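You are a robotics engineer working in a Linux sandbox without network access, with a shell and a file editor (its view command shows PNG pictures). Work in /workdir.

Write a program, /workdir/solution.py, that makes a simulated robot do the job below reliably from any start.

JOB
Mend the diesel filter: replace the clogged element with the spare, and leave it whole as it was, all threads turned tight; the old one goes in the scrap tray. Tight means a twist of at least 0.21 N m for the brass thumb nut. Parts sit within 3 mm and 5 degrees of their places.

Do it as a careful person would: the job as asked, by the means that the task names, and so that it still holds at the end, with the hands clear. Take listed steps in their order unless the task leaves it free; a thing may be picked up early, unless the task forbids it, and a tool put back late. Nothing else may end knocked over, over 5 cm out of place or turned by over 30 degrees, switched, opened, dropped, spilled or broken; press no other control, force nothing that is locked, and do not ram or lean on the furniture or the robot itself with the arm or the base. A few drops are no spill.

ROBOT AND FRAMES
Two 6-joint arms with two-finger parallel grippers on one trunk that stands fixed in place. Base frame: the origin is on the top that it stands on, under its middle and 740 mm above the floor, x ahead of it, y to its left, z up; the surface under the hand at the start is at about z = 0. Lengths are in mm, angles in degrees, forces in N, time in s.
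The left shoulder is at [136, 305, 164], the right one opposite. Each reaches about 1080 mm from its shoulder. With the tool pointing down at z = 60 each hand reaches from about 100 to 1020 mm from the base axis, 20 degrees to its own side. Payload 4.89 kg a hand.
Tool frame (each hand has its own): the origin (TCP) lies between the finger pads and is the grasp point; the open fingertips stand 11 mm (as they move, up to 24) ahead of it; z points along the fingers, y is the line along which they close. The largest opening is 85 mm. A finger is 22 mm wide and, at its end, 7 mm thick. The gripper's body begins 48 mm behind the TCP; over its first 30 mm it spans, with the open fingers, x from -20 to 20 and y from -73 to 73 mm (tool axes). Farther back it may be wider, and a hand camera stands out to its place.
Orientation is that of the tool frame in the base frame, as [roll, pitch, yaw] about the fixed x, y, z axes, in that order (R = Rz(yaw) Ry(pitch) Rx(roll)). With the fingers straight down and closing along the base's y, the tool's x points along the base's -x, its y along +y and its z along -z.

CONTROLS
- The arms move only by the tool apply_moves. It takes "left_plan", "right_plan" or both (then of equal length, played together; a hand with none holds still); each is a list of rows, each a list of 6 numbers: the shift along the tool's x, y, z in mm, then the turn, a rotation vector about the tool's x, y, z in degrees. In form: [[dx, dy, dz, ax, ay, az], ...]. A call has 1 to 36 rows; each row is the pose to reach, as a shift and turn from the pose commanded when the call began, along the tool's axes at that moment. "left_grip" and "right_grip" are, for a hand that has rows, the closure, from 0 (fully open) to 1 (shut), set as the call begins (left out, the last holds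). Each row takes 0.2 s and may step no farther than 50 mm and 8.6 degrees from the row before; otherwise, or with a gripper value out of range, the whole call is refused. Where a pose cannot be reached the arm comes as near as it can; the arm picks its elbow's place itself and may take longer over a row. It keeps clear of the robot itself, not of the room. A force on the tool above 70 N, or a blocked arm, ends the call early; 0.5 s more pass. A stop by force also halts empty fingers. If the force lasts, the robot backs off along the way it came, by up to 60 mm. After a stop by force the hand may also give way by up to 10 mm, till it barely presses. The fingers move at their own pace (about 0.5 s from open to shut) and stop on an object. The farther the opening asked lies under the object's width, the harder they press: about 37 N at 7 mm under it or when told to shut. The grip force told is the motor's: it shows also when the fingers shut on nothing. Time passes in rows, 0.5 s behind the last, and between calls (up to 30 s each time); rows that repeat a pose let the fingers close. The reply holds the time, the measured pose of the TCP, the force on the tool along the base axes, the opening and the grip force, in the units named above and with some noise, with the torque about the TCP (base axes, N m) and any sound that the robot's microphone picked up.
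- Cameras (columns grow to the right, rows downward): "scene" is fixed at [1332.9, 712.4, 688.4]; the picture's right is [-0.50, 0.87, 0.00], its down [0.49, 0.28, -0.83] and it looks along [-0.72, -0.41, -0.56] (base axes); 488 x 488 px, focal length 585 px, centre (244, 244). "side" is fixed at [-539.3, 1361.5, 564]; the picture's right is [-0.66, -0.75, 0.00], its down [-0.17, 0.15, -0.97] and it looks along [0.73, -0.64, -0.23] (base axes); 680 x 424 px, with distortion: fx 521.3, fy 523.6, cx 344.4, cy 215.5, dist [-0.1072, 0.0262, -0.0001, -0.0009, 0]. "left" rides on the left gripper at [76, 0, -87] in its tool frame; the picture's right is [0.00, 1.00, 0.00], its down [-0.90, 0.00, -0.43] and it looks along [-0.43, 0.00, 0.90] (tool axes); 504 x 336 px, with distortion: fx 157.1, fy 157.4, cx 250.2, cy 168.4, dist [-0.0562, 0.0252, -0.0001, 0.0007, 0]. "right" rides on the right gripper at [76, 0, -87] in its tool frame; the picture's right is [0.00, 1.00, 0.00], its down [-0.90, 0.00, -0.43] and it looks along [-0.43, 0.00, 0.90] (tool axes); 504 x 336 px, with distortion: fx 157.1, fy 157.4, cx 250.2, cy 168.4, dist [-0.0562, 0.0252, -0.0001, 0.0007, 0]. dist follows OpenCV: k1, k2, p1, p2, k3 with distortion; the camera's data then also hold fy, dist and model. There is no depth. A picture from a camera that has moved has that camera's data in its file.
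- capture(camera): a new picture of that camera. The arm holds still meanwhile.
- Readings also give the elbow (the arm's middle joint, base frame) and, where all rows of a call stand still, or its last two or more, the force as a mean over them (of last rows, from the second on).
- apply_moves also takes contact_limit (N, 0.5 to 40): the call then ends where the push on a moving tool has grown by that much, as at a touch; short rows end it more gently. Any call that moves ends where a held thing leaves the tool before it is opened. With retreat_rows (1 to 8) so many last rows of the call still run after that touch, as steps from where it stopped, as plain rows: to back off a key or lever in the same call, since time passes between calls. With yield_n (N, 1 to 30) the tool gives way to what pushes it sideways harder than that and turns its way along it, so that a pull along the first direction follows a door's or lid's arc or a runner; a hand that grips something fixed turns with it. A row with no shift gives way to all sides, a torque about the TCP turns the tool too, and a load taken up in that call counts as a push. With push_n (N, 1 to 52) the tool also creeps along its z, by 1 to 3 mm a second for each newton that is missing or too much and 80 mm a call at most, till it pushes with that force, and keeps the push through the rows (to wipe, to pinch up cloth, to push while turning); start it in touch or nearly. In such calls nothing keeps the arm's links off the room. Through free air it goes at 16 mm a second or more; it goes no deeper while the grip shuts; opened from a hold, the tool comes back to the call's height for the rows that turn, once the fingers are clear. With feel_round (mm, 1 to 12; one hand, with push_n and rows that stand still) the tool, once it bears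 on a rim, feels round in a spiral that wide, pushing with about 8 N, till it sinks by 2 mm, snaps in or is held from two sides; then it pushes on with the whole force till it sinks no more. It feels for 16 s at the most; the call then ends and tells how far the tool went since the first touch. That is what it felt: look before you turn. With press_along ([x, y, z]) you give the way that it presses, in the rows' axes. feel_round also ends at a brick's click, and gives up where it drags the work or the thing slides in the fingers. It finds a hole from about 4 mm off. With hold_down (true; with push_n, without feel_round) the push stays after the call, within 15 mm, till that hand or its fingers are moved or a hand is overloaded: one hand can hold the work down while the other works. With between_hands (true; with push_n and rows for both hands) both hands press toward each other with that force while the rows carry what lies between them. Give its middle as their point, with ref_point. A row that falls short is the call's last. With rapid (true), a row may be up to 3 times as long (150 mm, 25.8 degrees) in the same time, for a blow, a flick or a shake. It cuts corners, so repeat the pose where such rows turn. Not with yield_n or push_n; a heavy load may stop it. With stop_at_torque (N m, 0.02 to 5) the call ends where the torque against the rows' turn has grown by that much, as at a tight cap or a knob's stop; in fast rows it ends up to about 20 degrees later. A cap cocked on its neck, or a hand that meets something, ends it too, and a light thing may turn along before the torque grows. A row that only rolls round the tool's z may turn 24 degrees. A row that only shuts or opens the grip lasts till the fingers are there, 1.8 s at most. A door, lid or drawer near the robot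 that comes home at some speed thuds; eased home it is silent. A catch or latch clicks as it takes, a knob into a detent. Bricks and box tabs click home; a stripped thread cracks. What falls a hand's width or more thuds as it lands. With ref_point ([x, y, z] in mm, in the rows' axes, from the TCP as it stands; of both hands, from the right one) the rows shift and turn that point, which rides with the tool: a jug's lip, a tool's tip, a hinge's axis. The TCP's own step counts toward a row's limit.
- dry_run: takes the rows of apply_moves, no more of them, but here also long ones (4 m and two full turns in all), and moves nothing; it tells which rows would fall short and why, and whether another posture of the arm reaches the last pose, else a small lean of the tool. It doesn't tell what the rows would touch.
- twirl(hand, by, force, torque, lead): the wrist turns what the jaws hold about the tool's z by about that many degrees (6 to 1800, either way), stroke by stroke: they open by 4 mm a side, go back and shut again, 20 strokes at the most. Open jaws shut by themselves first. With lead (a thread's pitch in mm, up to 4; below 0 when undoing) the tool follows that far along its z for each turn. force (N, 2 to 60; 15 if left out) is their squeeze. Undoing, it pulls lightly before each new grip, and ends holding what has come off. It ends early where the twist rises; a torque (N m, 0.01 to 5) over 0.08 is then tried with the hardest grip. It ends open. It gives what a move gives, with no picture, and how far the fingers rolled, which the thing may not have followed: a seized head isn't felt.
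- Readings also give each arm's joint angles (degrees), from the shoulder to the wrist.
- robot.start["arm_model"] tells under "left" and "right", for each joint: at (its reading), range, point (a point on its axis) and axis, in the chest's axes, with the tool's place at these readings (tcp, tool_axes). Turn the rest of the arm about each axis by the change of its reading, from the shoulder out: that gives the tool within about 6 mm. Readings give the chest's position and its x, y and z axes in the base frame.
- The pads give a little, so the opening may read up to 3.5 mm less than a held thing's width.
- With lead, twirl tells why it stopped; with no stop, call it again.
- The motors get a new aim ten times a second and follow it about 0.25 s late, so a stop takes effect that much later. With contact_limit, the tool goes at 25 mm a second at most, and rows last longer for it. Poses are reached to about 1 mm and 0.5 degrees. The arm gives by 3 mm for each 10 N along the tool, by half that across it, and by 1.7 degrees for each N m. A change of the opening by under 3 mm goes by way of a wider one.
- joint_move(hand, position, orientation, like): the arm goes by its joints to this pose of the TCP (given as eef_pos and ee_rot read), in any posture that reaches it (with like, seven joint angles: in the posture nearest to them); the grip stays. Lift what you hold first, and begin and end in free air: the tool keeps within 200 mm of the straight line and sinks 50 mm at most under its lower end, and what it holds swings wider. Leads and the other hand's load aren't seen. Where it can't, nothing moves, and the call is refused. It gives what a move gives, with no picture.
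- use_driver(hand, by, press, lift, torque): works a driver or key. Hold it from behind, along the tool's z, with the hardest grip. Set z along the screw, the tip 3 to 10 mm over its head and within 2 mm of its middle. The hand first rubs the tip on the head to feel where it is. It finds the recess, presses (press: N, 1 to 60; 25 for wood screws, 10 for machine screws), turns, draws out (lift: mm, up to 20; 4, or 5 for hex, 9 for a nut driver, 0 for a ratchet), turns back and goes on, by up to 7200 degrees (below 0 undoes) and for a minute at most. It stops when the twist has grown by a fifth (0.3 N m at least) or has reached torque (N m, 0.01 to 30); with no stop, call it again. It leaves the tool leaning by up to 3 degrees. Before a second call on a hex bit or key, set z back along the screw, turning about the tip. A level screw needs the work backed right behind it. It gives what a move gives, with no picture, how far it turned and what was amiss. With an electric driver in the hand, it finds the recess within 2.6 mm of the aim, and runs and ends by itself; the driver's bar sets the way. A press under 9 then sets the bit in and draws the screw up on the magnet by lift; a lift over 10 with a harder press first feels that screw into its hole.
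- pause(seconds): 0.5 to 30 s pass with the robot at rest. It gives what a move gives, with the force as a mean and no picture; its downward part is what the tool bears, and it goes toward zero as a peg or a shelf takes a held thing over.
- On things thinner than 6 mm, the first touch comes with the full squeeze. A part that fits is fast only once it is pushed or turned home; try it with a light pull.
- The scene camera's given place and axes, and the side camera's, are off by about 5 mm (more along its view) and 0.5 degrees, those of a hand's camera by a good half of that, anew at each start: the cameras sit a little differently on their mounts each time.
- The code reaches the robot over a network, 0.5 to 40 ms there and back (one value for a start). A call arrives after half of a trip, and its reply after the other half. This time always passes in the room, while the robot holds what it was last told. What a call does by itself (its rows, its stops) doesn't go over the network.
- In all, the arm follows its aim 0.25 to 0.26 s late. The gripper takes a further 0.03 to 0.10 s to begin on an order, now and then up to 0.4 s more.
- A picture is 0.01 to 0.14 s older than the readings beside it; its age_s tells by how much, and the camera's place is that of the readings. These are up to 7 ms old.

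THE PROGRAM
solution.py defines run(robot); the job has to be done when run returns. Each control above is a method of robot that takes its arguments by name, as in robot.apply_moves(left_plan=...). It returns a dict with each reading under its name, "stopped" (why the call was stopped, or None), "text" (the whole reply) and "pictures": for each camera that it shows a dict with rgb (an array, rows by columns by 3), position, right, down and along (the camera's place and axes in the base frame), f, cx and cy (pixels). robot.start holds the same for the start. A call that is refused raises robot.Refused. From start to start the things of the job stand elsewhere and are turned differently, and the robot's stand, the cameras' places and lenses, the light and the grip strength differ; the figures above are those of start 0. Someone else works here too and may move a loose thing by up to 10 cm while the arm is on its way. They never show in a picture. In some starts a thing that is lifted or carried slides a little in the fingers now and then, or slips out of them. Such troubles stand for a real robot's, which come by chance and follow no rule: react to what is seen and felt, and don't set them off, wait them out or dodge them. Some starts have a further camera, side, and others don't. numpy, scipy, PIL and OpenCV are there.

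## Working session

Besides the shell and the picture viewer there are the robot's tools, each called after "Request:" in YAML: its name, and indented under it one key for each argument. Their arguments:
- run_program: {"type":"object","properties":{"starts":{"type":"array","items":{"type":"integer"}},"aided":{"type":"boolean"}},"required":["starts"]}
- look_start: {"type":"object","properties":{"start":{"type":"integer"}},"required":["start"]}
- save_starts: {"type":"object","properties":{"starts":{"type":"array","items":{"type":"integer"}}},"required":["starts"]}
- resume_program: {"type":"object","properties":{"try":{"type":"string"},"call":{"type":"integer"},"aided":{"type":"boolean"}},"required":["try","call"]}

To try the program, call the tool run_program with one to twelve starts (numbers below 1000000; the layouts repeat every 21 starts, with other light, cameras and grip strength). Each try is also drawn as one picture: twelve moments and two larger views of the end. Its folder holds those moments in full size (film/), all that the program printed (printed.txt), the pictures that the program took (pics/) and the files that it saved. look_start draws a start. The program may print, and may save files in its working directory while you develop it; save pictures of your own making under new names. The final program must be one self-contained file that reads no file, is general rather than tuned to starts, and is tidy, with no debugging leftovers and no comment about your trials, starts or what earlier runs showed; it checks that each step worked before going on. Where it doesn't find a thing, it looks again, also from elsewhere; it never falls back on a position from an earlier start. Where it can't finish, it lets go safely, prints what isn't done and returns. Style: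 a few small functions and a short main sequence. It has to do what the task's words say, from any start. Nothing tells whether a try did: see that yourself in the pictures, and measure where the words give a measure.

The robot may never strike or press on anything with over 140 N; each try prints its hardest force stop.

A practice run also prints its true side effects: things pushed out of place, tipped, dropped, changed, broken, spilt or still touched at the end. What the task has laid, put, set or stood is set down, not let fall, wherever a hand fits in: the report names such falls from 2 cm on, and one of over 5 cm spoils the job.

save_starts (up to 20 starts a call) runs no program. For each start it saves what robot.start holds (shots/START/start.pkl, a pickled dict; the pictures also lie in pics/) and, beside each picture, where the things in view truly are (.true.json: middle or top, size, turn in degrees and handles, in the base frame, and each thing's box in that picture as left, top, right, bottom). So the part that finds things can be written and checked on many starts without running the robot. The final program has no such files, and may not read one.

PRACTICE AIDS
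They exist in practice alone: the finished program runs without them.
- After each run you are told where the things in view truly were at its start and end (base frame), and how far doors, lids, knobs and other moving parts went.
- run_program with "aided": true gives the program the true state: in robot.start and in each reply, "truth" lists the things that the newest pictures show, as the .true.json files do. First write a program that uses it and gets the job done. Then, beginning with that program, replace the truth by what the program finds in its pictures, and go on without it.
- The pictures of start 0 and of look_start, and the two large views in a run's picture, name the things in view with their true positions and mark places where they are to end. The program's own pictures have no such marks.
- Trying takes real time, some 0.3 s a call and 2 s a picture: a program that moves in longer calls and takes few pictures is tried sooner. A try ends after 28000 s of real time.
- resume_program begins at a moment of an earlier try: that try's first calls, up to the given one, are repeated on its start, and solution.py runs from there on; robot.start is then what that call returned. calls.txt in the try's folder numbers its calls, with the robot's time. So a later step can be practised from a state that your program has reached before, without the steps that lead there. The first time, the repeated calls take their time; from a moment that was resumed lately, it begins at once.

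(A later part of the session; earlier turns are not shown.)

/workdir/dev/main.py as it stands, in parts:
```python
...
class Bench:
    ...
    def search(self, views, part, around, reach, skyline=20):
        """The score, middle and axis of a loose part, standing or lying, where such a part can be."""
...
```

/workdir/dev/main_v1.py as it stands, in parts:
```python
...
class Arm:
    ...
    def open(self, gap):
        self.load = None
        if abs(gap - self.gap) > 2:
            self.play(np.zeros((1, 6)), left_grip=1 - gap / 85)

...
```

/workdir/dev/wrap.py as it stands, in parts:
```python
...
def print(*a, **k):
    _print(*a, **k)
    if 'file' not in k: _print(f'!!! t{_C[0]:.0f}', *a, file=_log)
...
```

Request:
run_program:
  starts: [1,2,3,4,5,6,7,8,9,10,11,12]
  aided: true

```text
start 1: the program ran to its end; ended at 206 s after 158 calls; force stops 0; side effects: diesel cover on the floor; picture: runs/047_start1/film.png
truly, at the start (base frame, mm): spare middle [769.0, 415.0, 32.0], turned -41.0 degrees; filter cover middle [830.0, 320.0, 76.0], turned -180.0 degrees; brass thumb nut middle [830.0, 320.0, 124.0], turned -180.0 degrees; scrap tray top [639.0, 328.0, 4.0], turned -16.0 degrees; model boat leaflet middle [469.0, -20.0, 133.0], turned -90.0 degrees; cabin roof middle [322.0, -20.0, 21.0], turned -90.0 degrees; blue cabin middle [290.0, 390.0, 17.0], turned -90.0 degrees
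truly, at the end (base frame, mm): spare middle [633.0, 323.0, 36.0], turned -41.0 degrees; pressure ring middle [830.0, 320.0, 105.0], turned 180.0 degrees; filter cover middle [744.0, 1021.0, -710.0], turned 8.0 degrees; brass thumb nut middle [441.0, 304.0, 8.0], turned 97.0 degrees; clogged element middle [830.0, 320.0, 67.0], turned 180.0 degrees; scrap tray top [639.0, 328.0, 4.0], turned -16.0 degrees; diesel filter leaflet middle [848.0, 134.0, 133.0], turned -180.0 degrees; scrap tray middle [639.0, 328.0, 15.0], turned 164.0 degrees; model boat leaflet middle [469.0, -20.0, 133.0], turned -90.0 degrees; cabin roof middle [322.0, -20.0, 21.0], turned -90.0 degrees
truly, parts that move: nutcracker lever turns from 0 (shut) to 76 (open) degrees: -0 at the start, -0 to -0 on the way, -0 at the end

start 2: the program ran to its end; ended at 394 s after 346 calls; force stops 0; side effects: diesel cover on the floor; picture: runs/047_start2/film.png
truly, at the start (base frame, mm): spare middle [827.0, 450.0, 32.0], turned -113.0 degrees; filter cover middle [830.0, 320.0, 76.0], turned -180.0 degrees; brass thumb nut middle [830.0, 320.0, 124.0], turned -180.0 degrees; scrap tray top [619.0, 379.0, 4.0], turned -28.0 degrees; model boat leaflet middle [469.0, -20.0, 133.0], turned -90.0 degrees; cabin roof middle [322.0, -20.0, 21.0], turned -90.0 degrees; roof rest middle [322.0, -20.0, 6.0], turned -90.0 degrees; model hull middle [205.0, -20.0, 26.0], turned -90.0 degrees; scrap tray middle [619.0, 379.0, 15.0], turned 152.0 degrees; red cabin middle [290.0, 280.0, 21.0], turned -90.0 degrees; blue cabin middle [290.0, 390.0, 17.0], turned -90.0 degrees
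truly, at the end (base frame, mm): spare middle [619.0, 382.0, 36.0], turned -113.0 degrees; pressure ring middle [830.0, 319.0, 105.0], turned 180.0 degrees; filter cover middle [460.0, 1988.0, -711.0], turned -85.0 degrees; brass thumb nut middle [456.0, 280.0, 8.0], turned 96.0 degrees; clogged element middle [830.0, 319.0, 67.0], turned 180.0 degrees; scrap tray top [619.0, 379.0, 4.0], turned -28.0 degrees; diesel filter leaflet middle [860.0, 135.0, 133.0], turned -179.0 degrees; model boat leaflet middle [469.0, -20.0, 133.0], turned -90.0 degrees; scrap tray middle [619.0, 379.0, 15.0], turned 152.0 degrees; cabin roof middle [322.0, -20.0, 21.0], turned -90.0 degrees; model hull middle [205.0, -20.0, 26.0], turned -90.0 degrees; nutcracker middle [1270.0, 260.0, 196.0], turned 180.0 degrees; red cabin middle [290.0, 280.0, 21.0], turned -90.0 degrees

start 3: the program ran to its end; ended at 440 s after 335 calls; force stops 0; side effects: none; picture: runs/047_start3/film.png
truly, at the start (base frame, mm): spare middle [947.0, 318.0, 32.0], turned 99.0 degrees; filter cover middle [830.0, 320.0, 76.0], turned -180.0 degrees; brass thumb nut middle [830.0, 320.0, 124.0], turned -180.0 degrees; scrap tray top [626.0, 345.0, 4.0], turned -5.0 degrees; model boat leaflet middle [469.0, -20.0, 133.0], turned -90.0 degrees; cabin roof middle [322.0, -20.0, 21.0], turned -90.0 degrees; model hull middle [205.0, -20.0, 26.0], turned -90.0 degrees; blue cabin middle [290.0, 390.0, 17.0], turned -90.0 degrees; red cabin middle [290.0, 280.0, 21.0], turned -90.0 degrees
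truly, at the end (base frame, mm): spare middle [628.0, 350.0, 36.0], turned 99.0 degrees; pressure ring middle [830.0, 320.0, 105.0], turned 180.0 degrees; filter cover middle [1078.0, 392.0, 29.0], turned 111.0 degrees; brass thumb nut middle [443.0, 315.0, 8.0], turned 96.0 degrees; clogged element middle [830.0, 320.0, 67.0], turned 180.0 degrees; scrap tray top [626.0, 345.0, 4.0], turned -5.0 degrees; nutcracker middle [1270.0, 260.0, 196.0], turned 180.0 degrees; model boat leaflet middle [469.0, -20.0, 133.0], turned -90.0 degrees; diesel filter leaflet middle [844.0, 132.0, 133.0], turned -180.0 degrees; cabin roof middle [322.0, -20.0, 21.0], turned -90.0 degrees; nutcracker lever middle [1270.0, 209.0, 298.0], turned to -0.0 degrees (shut 0.0, open 76.0); candle drawer middle [1435.0, 441.0, -4.0], slid to 0.0 (shut 0.0, open 335.0); model hull middle [205.0, -20.0, 26.0], turned -90.0 degrees; nut bowl middle [1420.0, 280.0, 181.0], turned 0.0 degrees; scrap tray middle [626.0, 345.0, 15.0], turned 175.0 degrees; red cabin middle [290.0, 280.0, 21.0], turned -90.0 degrees
truly, parts that move: nutcracker lever turns from 0 (shut) to 76 (open) degrees: -0 at the start, -0 to -0 on the way, -0 at the end; kitchen scale tare button slides from 0 (shut) to 2 (open) mm: -0 at the start, -0 to -0 on the way, -0 at the end; candle drawer slides from 0 (shut) to 335 (open) mm: 0 at the start, 0 to 0 on the way, 0 at the end
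ready cover: the fingers have met something on the way down
ready cover: the fingers have met something on the way down
ready cover: the fingers have met something on the way down
ready cover: the fingers have met something on the way down
ready cover: the fingers have met something on the way down
ready cover: the fingers have met something on the way down
ready cover: the fingers have met something on the way down
ready cover: the fingers have met something on the way down
ready cover: the fingers have met something on the way down
ready cover: the fingers have met something on the way down

start 4: the program ran to its end; ended at 708 s after 587 calls; force stops 0; side effects: diesel cover on the floor; picture: runs/047_start4/film.png
truly, at the start (base frame, mm): spare middle [947.0, 404.0, 32.0], turned 32.0 degrees; filter cover middle [830.0, 320.0, 76.0], turned -180.0 degrees; brass thumb nut middle [830.0, 320.0, 124.0], turned -180.0 degrees; scrap tray top [661.0, 384.0, 4.0], turned -34.0 degrees; model boat leaflet middle [469.0, -20.0, 133.0], turned -90.0 degrees; scrap tray middle [661.0, 384.0, 15.0], turned 146.0 degrees; blue cabin middle [290.0, 390.0, 17.0], turned -90.0 degrees; cabin roof middle [322.0, -20.0, 21.0], turned -90.0 degrees; roof rest middle [322.0, -20.0, 6.0], turned -90.0 degrees
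truly, at the end (base frame, mm): spare middle [659.0, 389.0, 36.0], turned -11.0 degrees; pressure ring middle [830.0, 319.0, 105.0], turned -180.0 degrees; filter cover middle [788.0, 224.0, -710.0], turned 167.0 degrees; brass thumb nut middle [514.0, 292.0, 8.0], turned 99.0 degrees; clogged element middle [830.0, 319.0, 67.0], turned -178.0 degrees; scrap tray top [661.0, 384.0, 4.0], turned -34.0 degrees; model boat leaflet middle [469.0, -20.0, 133.0], turned -90.0 degrees; blue cabin middle [290.0, 390.0, 17.0], turned -90.0 degrees; red cabin middle [290.0, 280.0, 21.0], turned -90.0 degrees; scrap tray middle [661.0, 384.0, 15.0], turned 146.0 degrees; cabin roof middle [322.0, -20.0, 21.0], turned -90.0 degrees; roof rest middle [322.0, -20.0, 6.0], turned -90.0 degrees
truly, parts that move: nutcracker lever turns from 0 (shut) to 76 (open) degrees: -0 at the start, -0 to -0 on the way, -0 at the end
put_aside thumb nut: it slipped out of the fingers
scrap spare element: it slipped out of the fingers
ready cover: it is nowhere to be seen
ready cover: it is nowhere to be seen
ready cover: it is nowhere to be seen
ready cover: it is nowhere to be seen
ready cover: it is nowhere to be seen
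ready cover: it is nowhere to be seen
ready cover: it is nowhere to be seen
ready cover: it is nowhere to be seen
ready cover: it is nowhere to be seen
ready cover: it is nowhere to be seen

start 5: the program ran to its end; ended at 367 s after 296 calls; force stops 0; side effects: diesel cover on the floor; picture: runs/047_start5/film.png
truly, at the start (base frame, mm): spare middle [992.0, 305.0, 32.0], turned 166.0 degrees; filter cover middle [830.0, 320.0, 76.0], turned -180.0 degrees; brass thumb nut middle [830.0, 320.0, 124.0], turned -180.0 degrees; scrap tray top [633.0, 409.0, 4.0], turned -6.0 degrees; model boat leaflet middle [469.0, -20.0, 133.0], turned -90.0 degrees; cabin roof middle [322.0, -20.0, 21.0], turned -90.0 degrees; roof rest middle [322.0, -20.0, 6.0], turned -90.0 degrees; scrap tray middle [633.0, 409.0, 15.0], turned 174.0 degrees; model hull middle [205.0, -20.0, 26.0], turned -90.0 degrees; blue cabin middle [290.0, 390.0, 17.0], turned -90.0 degrees
truly, at the end (base frame, mm): spare middle [632.0, 409.0, 36.0], turned -179.0 degrees; pressure ring middle [830.0, 320.0, 105.0], turned 180.0 degrees; filter cover middle [1069.0, 704.0, -710.0], turned 146.0 degrees; brass thumb nut middle [467.0, 316.0, 8.0], turned 104.0 degrees; clogged element middle [830.0, 320.0, 67.0], turned 180.0 degrees; scrap tray top [633.0, 409.0, 4.0], turned -6.0 degrees; diesel filter leaflet middle [830.0, 143.0, 133.0], turned -180.0 degrees; model boat leaflet middle [469.0, -20.0, 133.0], turned -90.0 degrees; scrap tray middle [633.0, 409.0, 15.0], turned 174.0 degrees; cabin roof middle [322.0, -20.0, 21.0], turned -90.0 degrees; model hull middle [205.0, -20.0, 26.0], turned -90.0 degrees; nutcracker middle [1270.0, 260.0, 196.0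], turned 180.0 degrees; nutcracker lever middle [1270.0, 209.0, 298.0], turned to -0.0 degrees (shut 0.0, open 76.0)
truly, parts that move: nutcracker lever turns from 0 (shut) to 76 (open) degrees: -0 at the start, -0 to -0 on the way, -0 at the end; kitchen scale tare button slides from 0 (shut) to 2 (open) mm: -0 at the start, -0 to -0 on the way, -0 at the end

start 6: the program ran to its end; ended at 194 s after 153 calls; force stops 0; side effects: diesel cover on the floor; picture: runs/047_start6/film.png
truly, at the start (base frame, mm): spare middle [883.0, 428.0, 32.0], turned -113.0 degrees; filter cover middle [830.0, 320.0, 76.0], turned -180.0 degrees; brass thumb nut middle [830.0, 320.0, 124.0], turned -180.0 degrees; scrap tray top [653.0, 380.0, 4.0], turned -12.0 degrees; model boat leaflet middle [469.0, -20.0, 133.0], turned -90.0 degrees; blue cabin middle [290.0, 390.0, 17.0], turned -90.0 degrees; scrap tray middle [653.0, 380.0, 15.0], turned 168.0 degrees; cabin roof middle [322.0, -20.0, 21.0], turned -90.0 degrees; red cabin middle [290.0, 280.0, 21.0], turned -90.0 degrees
truly, at the end (base frame, mm): spare middle [650.0, 380.0, 36.0], turned -106.0 degrees; pressure ring middle [830.0, 320.0, 105.0], turned 180.0 degrees; filter cover middle [1704.0, -243.0, -710.0], turned -5.0 degrees; brass thumb nut middle [478.0, 309.0, 8.0], turned 105.0 degrees; clogged element middle [830.0, 320.0, 67.0], turned 180.0 degrees; scrap tray top [653.0, 380.0, 4.0], turned -12.0 degrees; diesel filter leaflet middle [841.0, 140.0, 133.0], turned 178.0 degrees; scrap tray middle [653.0, 380.0, 15.0], turned 168.0 degrees; model boat leaflet middle [469.0, -20.0, 133.0], turned -90.0 degrees; cabin roof middle [322.0, -20.0, 21.0], turned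 -90.0 degrees; nutcracker middle [1270.0, 260.0, 196.0], turned 180.0 degrees
truly, parts that move: nutcracker lever turns from 0 (shut) to 76 (open) degrees: -0 at the start, -0 to -0 on the way, -0 at the end

start 7: the program ran to its end; ended at 732 s after 617 calls; force stops 0; side effects: diesel cover on the floor; diesel cover was dropped, not set down; picture: runs/047_start7/film.png
truly, at the start (base frame, mm): spare middle [951.0, 391.0, 32.0], turned -131.0 degrees; filter cover middle [830.0, 320.0, 76.0], turned -180.0 degrees; brass thumb nut middle [830.0, 320.0, 124.0], turned -180.0 degrees; scrap tray top [634.0, 333.0, 4.0], turned 2.0 degrees; model boat leaflet middle [469.0, -20.0, 133.0], turned -90.0 degrees; cabin roof middle [322.0, -20.0, 21.0], turned -90.0 degrees; blue cabin middle [290.0, 390.0, 17.0], turned -90.0 degrees; red cabin middle [290.0, 280.0, 21.0], turned -90.0 degrees
truly, at the end (base frame, mm): spare middle [634.0, 333.0, 36.0], turned -132.0 degrees; pressure ring middle [830.0, 319.0, 105.0], turned 180.0 degrees; filter cover middle [94.0, 1273.0, -710.0], turned 133.0 degrees; brass thumb nut middle [455.0, 316.0, 8.0], turned 97.0 degrees; clogged element middle [829.0, 319.0, 67.0], turned 180.0 degrees; scrap tray top [634.0, 333.0, 4.0], turned 2.0 degrees; diesel filter leaflet middle [840.0, 131.0, 133.0], turned 180.0 degrees; model boat leaflet middle [469.0, -20.0, 133.0], turned -90.0 degrees; scrap tray middle [634.0, 333.0, 15.0], turned -178.0 degrees; cabin roof middle [322.0, -20.0, 21.0], turned -90.0 degrees; nutcracker middle [1270.0, 260.0, 196.0], turned 180.0 degrees; nutcracker lever middle [1270.0, 209.0, 298.0], turned to -0.0 degrees (shut 0.0, open 76.0); fuse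 box leaflet middle [820.0, -81.0, 133.0], turned 0.0 degrees
truly, parts that move: nutcracker lever turns from 0 (shut) to 76 (open) degrees: -0 at the start, -0 to -0 on the way, -0 at the end; kitchen scale tare button slides from 0 (shut) to 2 (open) mm: -0 at the start, -0 to -0 on the way, -0 at the end; candle drawer slides from 0 (shut) to 335 (open) mm: 0 at the start, 0 to 0 on the way, 0 at the end

start 8: the program ran to its end; ended at 277 s after 224 calls; force stops 0; side effects: diesel cover on the floor; picture: runs/047_start8/film.png
truly, at the start (base frame, mm): spare middle [1022.0, 339.0, 32.0], turned -104.0 degrees; filter cover middle [830.0, 320.0, 76.0], turned -180.0 degrees; brass thumb nut middle [830.0, 320.0, 124.0], turned -180.0 degrees; scrap tray top [624.0, 331.0, 4.0], turned -8.0 degrees; model boat leaflet middle [469.0, -20.0, 133.0], turned -90.0 degrees; blue cabin middle [290.0, 390.0, 17.0], turned -90.0 degrees; scrap tray middle [624.0, 331.0, 15.0], turned 172.0 degrees; cabin roof middle [322.0, -20.0, 21.0], turned -90.0 degrees; red cabin middle [290.0, 280.0, 21.0], turned -90.0 degrees; roof rest middle [322.0, -20.0, 6.0], turned -90.0 degrees; model hull middle [205.0, -20.0, 26.0], turned -90.0 degrees
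truly, at the end (base frame, mm): spare middle [620.0, 331.0, 36.0], turned -104.0 degrees; pressure ring middle [829.0, 320.0, 105.0], turned 180.0 degrees; filter cover middle [1265.0, 1070.0, -710.0], turned -19.0 degrees; brass thumb nut middle [443.0, 319.0, 8.0], turned 97.0 degrees; clogged element middle [830.0, 319.0, 67.0], turned 179.0 degrees; scrap tray top [624.0, 331.0, 4.0], turned -8.0 degrees; diesel filter leaflet middle [847.0, 134.0, 133.0], turned -179.0 degrees; model boat leaflet middle [469.0, -20.0, 133.0], turned -90.0 degrees; scrap tray middle [624.0, 331.0, 15.0], turned 172.0 degrees; cabin roof middle [322.0, -20.0, 21.0], turned -90.0 degrees; roof rest middle [322.0, -20.0, 6.0], turned -90.0 degrees; model hull middle [205.0, -20.0, 26.0], turned -90.0 degrees; nutcracker middle [1270.0, 260.0, 196.0], turned 180.0 degrees; nutcracker lever middle [1270.0, 209.0, 298.0], turned to -0.0 degrees (shut 0.0, open 76.0); fuse box leaflet middle [820.0, -81.0, 133.0], turned 0.0 degrees
truly, parts that move: nutcracker lever turns from 0 (shut) to 76 (open) degrees: -0 at the start, -0 to -0 on the way, -0 at the end; candle drawer slides from 0 (shut) to 335 (open) mm: 0 at the start, 0 to 0 on the way, 0 at the end

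start 9: the program ran to its end; ended at 404 s after 338 calls; force stops 0; side effects: diesel cover on the floor; picture: runs/047_start9/film.png
truly, at the start (base frame, mm): spare middle [954.0, 388.0, 32.0], turned 12.0 degrees; filter cover middle [830.0, 320.0, 76.0], turned -180.0 degrees; brass thumb nut middle [830.0, 320.0, 124.0], turned -180.0 degrees; scrap tray top [653.0, 360.0, 4.0], turned 10.0 degrees; model boat leaflet middle [469.0, -20.0, 133.0], turned -90.0 degrees; cabin roof middle [322.0, -20.0, 21.0], turned -90.0 degrees; model hull middle [205.0, -20.0, 26.0], turned -90.0 degrees; blue cabin middle [290.0, 390.0, 17.0], turned -90.0 degrees; red cabin middle [290.0, 280.0, 21.0], turned -90.0 degrees
truly, at the end (base frame, mm): spare middle [652.0, 359.0, 36.0], turned 12.0 degrees; pressure ring middle [830.0, 319.0, 105.0], turned 179.0 degrees; filter cover middle [755.0, 320.0, -710.0], turned -144.0 degrees; brass thumb nut middle [490.0, 294.0, 8.0], turned 97.0 degrees; clogged element middle [830.0, 319.0, 67.0], turned 180.0 degrees; scrap tray top [653.0, 360.0, 4.0], turned 10.0 degrees; diesel filter leaflet middle [856.0, 144.0, 133.0], turned -179.0 degrees; model boat leaflet middle [469.0, -20.0, 133.0], turned -90.0 degrees; scrap tray middle [653.0, 360.0, 15.0], turned -170.0 degrees; cabin roof middle [322.0, -20.0, 21.0], turned -90.0 degrees; nutcracker middle [1270.0, 260.0, 196.0], turned 180.0 degrees; model hull middle [205.0, -20.0, 26.0], turned -90.0 degrees; nutcracker lever middle [1270.0, 209.0, 298.0], turned to -0.0 degrees (shut 0.0, open 76.0)
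truly, parts that move: nutcracker lever turns from 0 (shut) to 76 (open) degrees: -0 at the start, -0 to -0 on the way, -0 at the end

start 10: the program ran to its end; ended at 572 s after 476 calls; force stops 0; side effects: diesel cover on the floor; diesel cover was dropped, not set down; picture: runs/047_start10/film.png
truly, at the start (base frame, mm): spare middle [1024.0, 336.0, 32.0], turned -31.0 degrees; filter cover middle [830.0, 320.0, 76.0], turned -180.0 degrees; brass thumb nut middle [830.0, 320.0, 124.0], turned -180.0 degrees; scrap tray top [615.0, 350.0, 4.0], turned 17.0 degrees; model boat leaflet middle [469.0, -20.0, 133.0], turned -90.0 degrees; cabin roof middle [322.0, -20.0, 21.0], turned -90.0 degrees; roof rest middle [322.0, -20.0, 6.0], turned -90.0 degrees; scrap tray middle [615.0, 350.0, 15.0], turned -163.0 degrees; blue cabin middle [290.0, 390.0, 17.0], turned -90.0 degrees
truly, at the end (base frame, mm): spare middle [614.0, 349.0, 36.0], turned -31.0 degrees; pressure ring middle [830.0, 320.0, 105.0], turned -179.0 degrees; filter cover middle [845.0, 32.0, -710.0], turned -177.0 degrees; brass thumb nut middle [439.0, 296.0, 8.0], turned 96.0 degrees; clogged element middle [830.0, 319.0, 67.0], turned -179.0 degrees; scrap tray top [615.0, 350.0, 4.0], turned 17.0 degrees; diesel filter leaflet middle [814.0, 139.0, 133.0], turned 178.0 degrees; scrap tray middle [615.0, 350.0, 15.0], turned -163.0 degrees; model boat leaflet middle [469.0, -20.0, 133.0], turned -90.0 degrees; cabin roof middle [322.0, -20.0, 21.0], turned -90.0 degrees; roof rest middle [322.0, -20.0, 6.0], turned -90.0 degrees
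truly, parts that move: nutcracker lever turns from 0 (shut) to 76 (open) degrees: -0 at the start, -0 to -0 on the way, -0 at the end; candle drawer slides from 0 (shut) to 335 (open) mm: 0 at the start, 0 to 0 on the way, 0 at the end; kitchen scale tare button slides from 0 (shut) to 2 (open) mm: -0 at the start, -0 to -0 on the way, -0 at the end
ready cover: not upright

start 11: the program ran to its end; ended at 714 s after 572 calls; force stops 0; side effects: none; picture: runs/047_start11/film.png
truly, at the start (base frame, mm): spare middle [969.0, 344.0, 32.0], turned -80.0 degrees; filter cover middle [830.0, 320.0, 76.0], turned -180.0 degrees; brass thumb nut middle [830.0, 320.0, 124.0], turned -180.0 degrees; scrap tray top [642.0, 354.0, 4.0], turned -10.0 degrees; model boat leaflet middle [469.0, -20.0, 133.0], turned -90.0 degrees; cabin roof middle [322.0, -20.0, 21.0], turned -90.0 degrees; scrap tray middle [642.0, 354.0, 15.0], turned 170.0 degrees
truly, at the end (base frame, mm): spare middle [638.0, 354.0, 36.0], turned -65.0 degrees; pressure ring middle [830.0, 320.0, 105.0], turned -179.0 degrees; filter cover middle [795.0, 463.0, 30.0], turned -33.0 degrees; brass thumb nut middle [467.0, 280.0, 8.0], turned 98.0 degrees; clogged element middle [830.0, 319.0, 67.0], turned -176.0 degrees; scrap tray top [642.0, 354.0, 4.0], turned -10.0 degrees; diesel filter leaflet middle [814.0, 134.0, 133.0], turned 179.0 degrees; scrap tray middle [642.0, 354.0, 15.0], turned 170.0 degrees; model boat leaflet middle [469.0, -20.0, 133.0], turned -90.0 degrees; cabin roof middle [322.0, -20.0, 21.0], turned -90.0 degrees; nutcracker middle [1270.0, 260.0, 196.0], turned 180.0 degrees; nutcracker lever middle [1270.0, 209.0, 298.0], turned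 to -0.0 degrees (shut 0.0, open 76.0)
truly, parts that move: nutcracker lever turns from 0 (shut) to 76 (open) degrees: -0 at the start, -0 to -0 on the way, -0 at the end; kitchen scale tare button slides from 0 (shut) to 2 (open) mm: -0 at the start, -0 to -0 on the way, -0 at the end; candle drawer slides from 0 (shut) to 335 (open) mm: 0 at the start, 0 to 0 on the way, 0 at the end
ready cover: not upright

start 12: the program ran to its end; ended at 194 s after 149 calls; force stops 0; side effects: diesel cover on the floor; picture: runs/047_start12/film.png
truly, at the start (base frame, mm): spare middle [990.0, 375.0, 32.0], turned 41.0 degrees; filter cover middle [830.0, 320.0, 76.0], turned -180.0 degrees; brass thumb nut middle [830.0, 320.0, 124.0], turned -180.0 degrees; scrap tray top [620.0, 378.0, 4.0], turned -20.0 degrees; model boat leaflet middle [469.0, -20.0, 133.0], turned -90.0 degrees; scrap tray middle [620.0, 378.0, 15.0], turned 160.0 degrees; cabin roof middle [322.0, -20.0, 21.0], turned -90.0 degrees; roof rest middle [322.0, -20.0, 6.0], turned -90.0 degrees
truly, at the end (base frame, mm): spare middle [614.0, 379.0, 36.0], turned 41.0 degrees; pressure ring middle [830.0, 320.0, 105.0], turned 180.0 degrees; filter cover middle [1722.0, 1601.0, -699.0], turned 115.0 degrees; brass thumb nut middle [442.0, 279.0, 8.0], turned 96.0 degrees; clogged element middle [830.0, 320.0, 67.0], turned 180.0 degrees; scrap tray top [620.0, 378.0, 4.0], turned -20.0 degrees; diesel filter leaflet middle [868.0, 150.0, 133.0], turned 180.0 degrees; model boat leaflet middle [469.0, -20.0, 133.0], turned -90.0 degrees; scrap tray middle [620.0, 378.0, 15.0], turned 160.0 degrees; cabin roof middle [322.0, -20.0, 21.0], turned -90.0 degrees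; nutcracker middle [1270.0, 260.0, 196.0], turned 180.0 degrees; nutcracker lever middle [1270.0, 209.0, 298.0], turned to -0.0 degrees (shut 0.0, open 76.0)
truly, parts that move: nutcracker lever turns from 0 (shut) to 76 (open) degrees: -0 at the start, -0 to -0 on the way, -0 at the end; kitchen scale tare button slides from 0 (shut) to 2 (open) mm: -0 at the start, -0 to -0 on the way, -0 at the end
```

```bash
cd /workdir && cp dev/main.py solution.py && cmp solution.py runs/045_start3003/solution.py && echo "solution.py = tested v9" && python3 - <<'E'
import glob,ast,re
rows=[]
for f in sorted(glob.glob('runs/047_start*/drops.txt')):
    for l in open(f):
        if l.startswith('{'):
            d=ast.literal_eval(l); d['s']=re.search(r'start(\d+)',f)[1]; rows.append(d)
for d in sorted(rows,key=lambda d:(d['theta'],d['d'])):
    p=d['path']; sh=lambda q:'-' if q is None else ','.join(map(str,map(int,q)))
    print(d['theta'],d['d'],'s'+d['s'],len(p),' '.join(sh(q) for q in ([p[0],p[min(2,len(p)-1)],p[min(5,len(p)-1)],p[-1]])))
E
```

```text
solution.py = tested v9
15 31 s7 11 880,468,30,90 881,520,21,88 454,842,-672,13 94,1273,-710,90
15 31 s8 10 1102,630,-49,165 1158,837,-570,40 1244,1078,-709,93 1265,1070,-710,90
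15 32 s11 5 1030,375,48,114 1047,377,30,90 1046,377,30,90 1046,377,30,90
15 36 s5 6 944,356,57,179 939,354,44,177 937,354,41,180 937,354,41,180
15 55 s10 5 1041,374,43,74 1036,376,30,89 1034,377,30,90 1034,377,30,90
15 55 s7 4 1106,400,44,80 1130,394,22,62 1130,394,22,62 1130,394,22,62
15 56 s2 14 1138,412,8,25 1134,412,-552,47 1061,717,-710,90 503,1899,-710,90
15 59 s3 5 1063,388,41,89 1079,391,29,90 1079,392,29,90 1079,392,29,90
15 65 s9 14 1144,449,12,94 1126,440,-538,63 1031,523,-710,90 790,346,-710,90
55 26 s6 14 905,441,51,156 943,501,33,94 966,471,-567,38 1470,-221,-710,90
55 41 s7 5 903,432,40,73 892,416,30,90 891,416,30,90 891,416,30,90
55 43 s10 3 903,436,30,91 903,435,30,90 903,435,30,90 903,435,30,90
55 46 s11 10 877,424,34,84 848,429,30,90 812,452,30,90 795,463,30,90
55 54 s12 10 1086,686,-437,171 1350,1066,-582,74 1749,1639,-694,118 1722,1601,-699,180
55 56 s5 8 1092,727,-567,77 1034,651,-669,65 1058,689,-698,112 1069,704,-710,90
90 29 s10 9 821,524,44,83 815,627,-518,78 845,39,-698,99 845,32,-710,90
90 29 s11 6 832,421,52,144 831,433,47,163 828,450,41,180 828,450,41,180
90 35 s7 2 820,451,41,180 820,451,41,180 820,451,41,180 820,451,41,180
90 35 s9 5 823,448,54,170 823,444,41,179 823,446,41,180 823,446,41,180
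90 43 s2 8 824,442,50,172 814,411,49,147 813,433,41,180 813,434,41,180
90 48 s8 4 837,440,35,90 836,437,30,90 836,437,30,90 836,437,30,90
90 49 s4 5 840,432,34,85 842,415,30,90 843,415,30,90 843,415,30,90
90 67 s1 10 797,819,-467,150 787,1025,-619,47 759,1042,-700,73 744,1021,-710,90
```

View /workdir/runs/045_start3008/film.png

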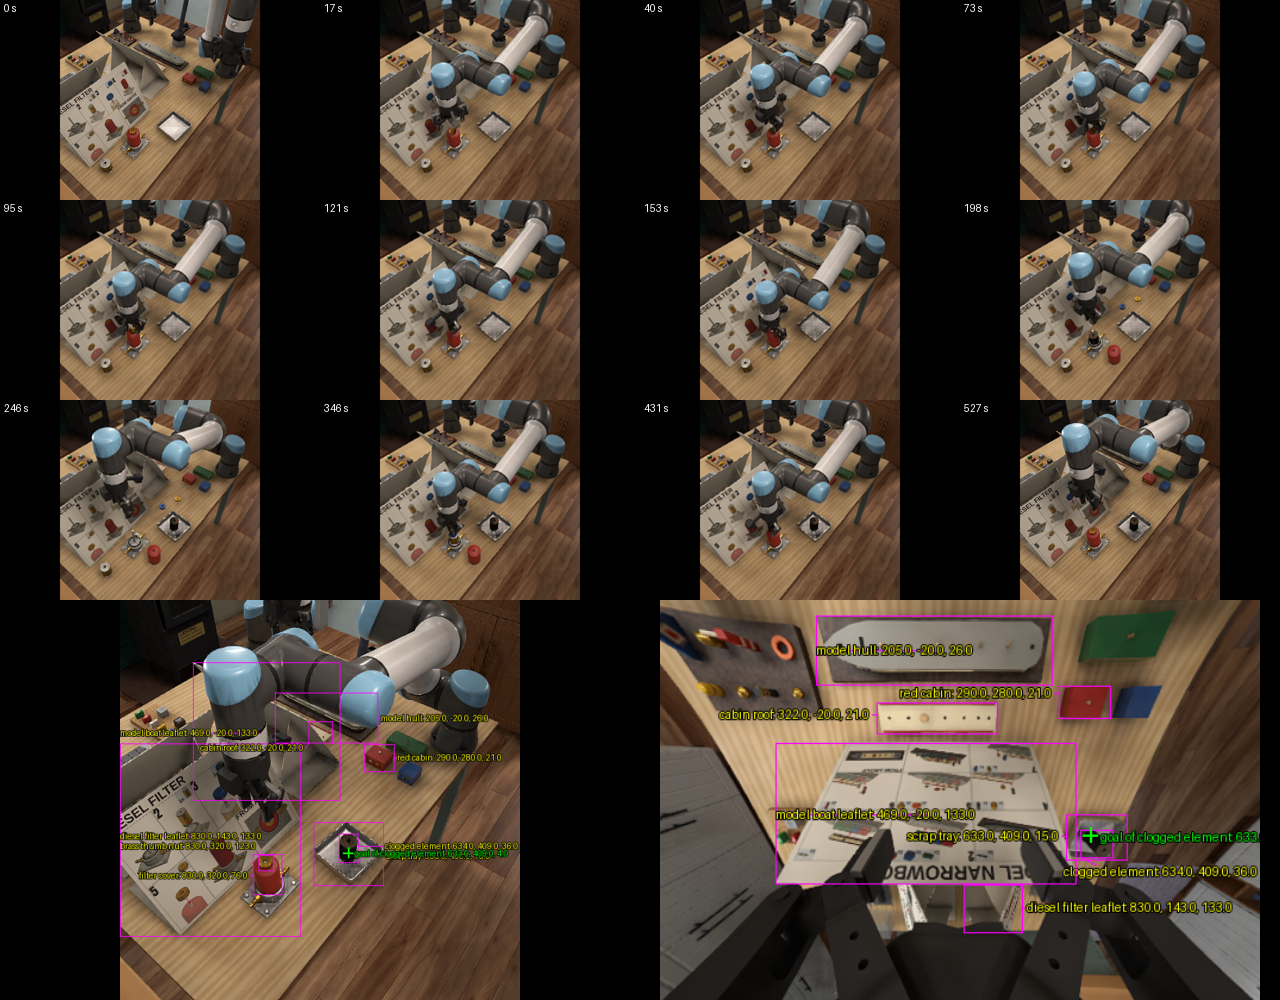

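View /workdir/runs/045_start3004/film.png

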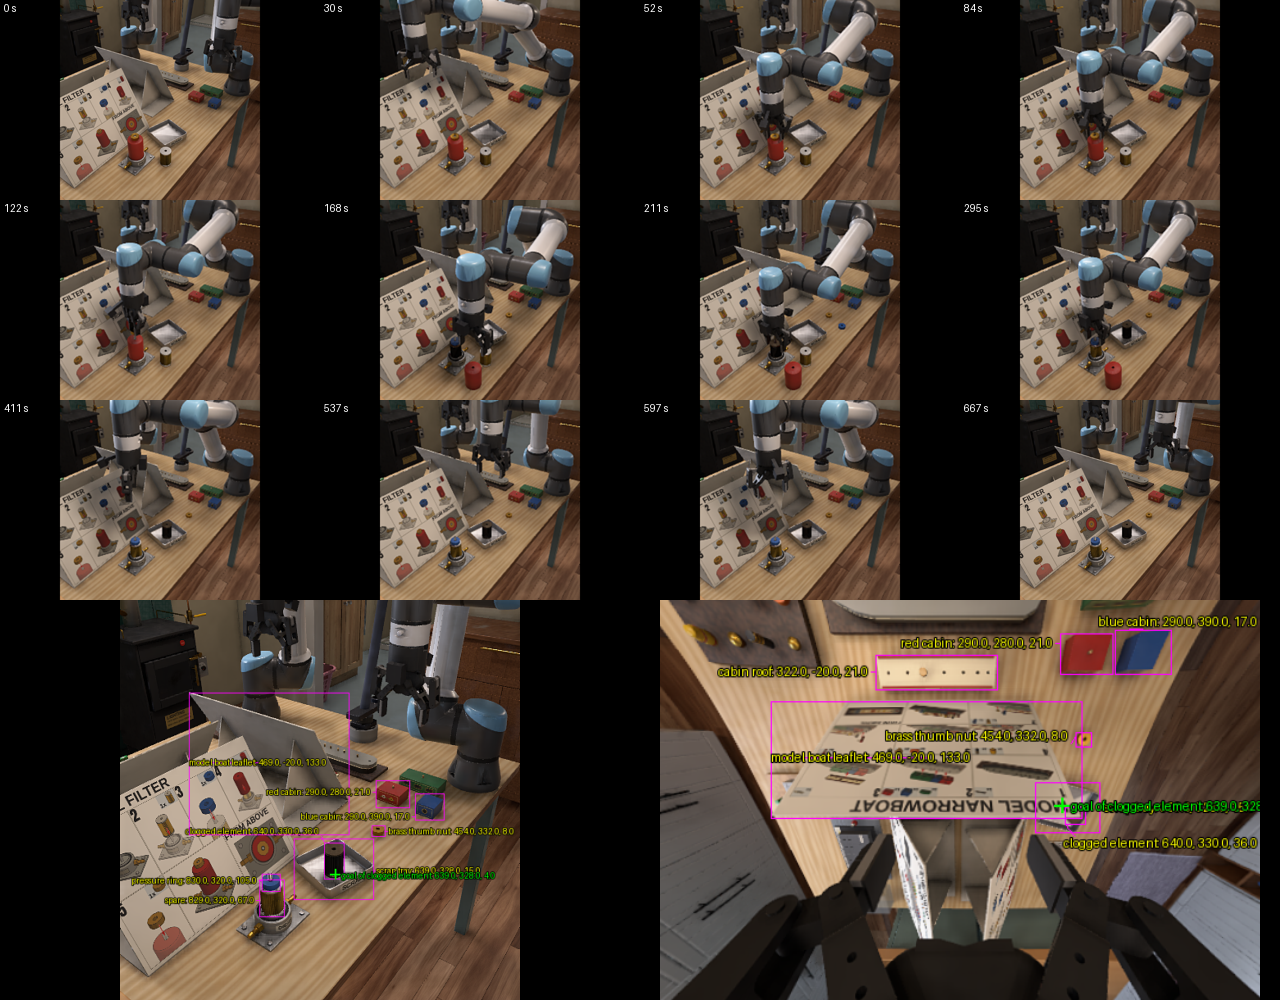

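```bash
cd /workdir && grep -nE "open\(|pickle|truth|import |print\(" solution.py; grep -niE "#.*(trial|start |earlier run|debug|todo)" solution.py; cmp solution.py runs/045_start3014/solution.py && echo identical-to-tested; ls -la /workdir; for d in runs/045_*; do echo "$d: $(sort $d/printed.txt | uniq -c | tr -s ' ' | tr '\n' ';')"; done
```

```text
6:from collections import namedtuple
8:import cv2
9:import numpy as np
10:from scipy import ndimage
11:from scipy.optimize import least_squares
12:from scipy.spatial.transform import Rotation
1071:    print(f"The {part.name} is on its seat and tight at {twist:.2f} N m.")
1101:            print(" ".join([step.__name__] + [part.name for part in parts]) + ":", mishap)
1125:        print("Not done:", step.__name__.replace("_", " "), *(part.name for part in parts))
identical-to-tested
total 84
drwxr-xr-x   7 agent agent  4096 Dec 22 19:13 .
drwxr-xr-x  22 root  root   4096 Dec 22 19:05 ..
drwxr-xr-x   2 agent agent  4096 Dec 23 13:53 dev
drwxr-xr-x   2 agent agent  4096 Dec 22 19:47 pics
drwxr-xr-x 191 agent agent  4096 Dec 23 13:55 runs
drwxr-xr-x  23 agent agent  4096 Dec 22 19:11 shots
-rw-r--r--   1 agent agent 54737 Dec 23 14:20 solution.py
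drwxr-xr-x   3 agent agent  4096 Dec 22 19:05 start0
runs/045_start3003:  1 The thumb nut is on its seat and tight at 0.39 N m.; 1 screw_down thumb nut: it slipped out of the fingers;
runs/045_start3004:  1 Not done: fit cover; 1 Not done: screw down thumb nut; 9 fit cover: it is nowhere to be seen; 1 fit cover: it slipped out of the fingers;
runs/045_start3005:  1 The thumb nut is on its seat and tight at 0.35 N m.;
runs/045_start3006:  1 The thumb nut is on its seat and tight at 0.36 N m.;
runs/045_start3007:  1 The thumb nut is on its seat and tight at 0.43 N m.;
runs/045_start3008:  1 The thumb nut is on its seat and tight at 0.35 N m.; 1 fit spare element: it slipped out of the fingers;
runs/045_start3009:  1 The thumb nut is on its seat and tight at 0.40 N m.;
runs/045_start3010:  1 The thumb nut is on its seat and tight at 0.37 N m.;
runs/045_start3011:  1 The thumb nut is on its seat and tight at 0.40 N m.;
runs/045_start3012:  1 The thumb nut is on its seat and tight at 0.37 N m.;
runs/045_start3013:  1 The thumb nut is on its seat and tight at 0.41 N m.;
runs/045_start3014:  1 The thumb nut is on its seat and tight at 0.47 N m.;
```

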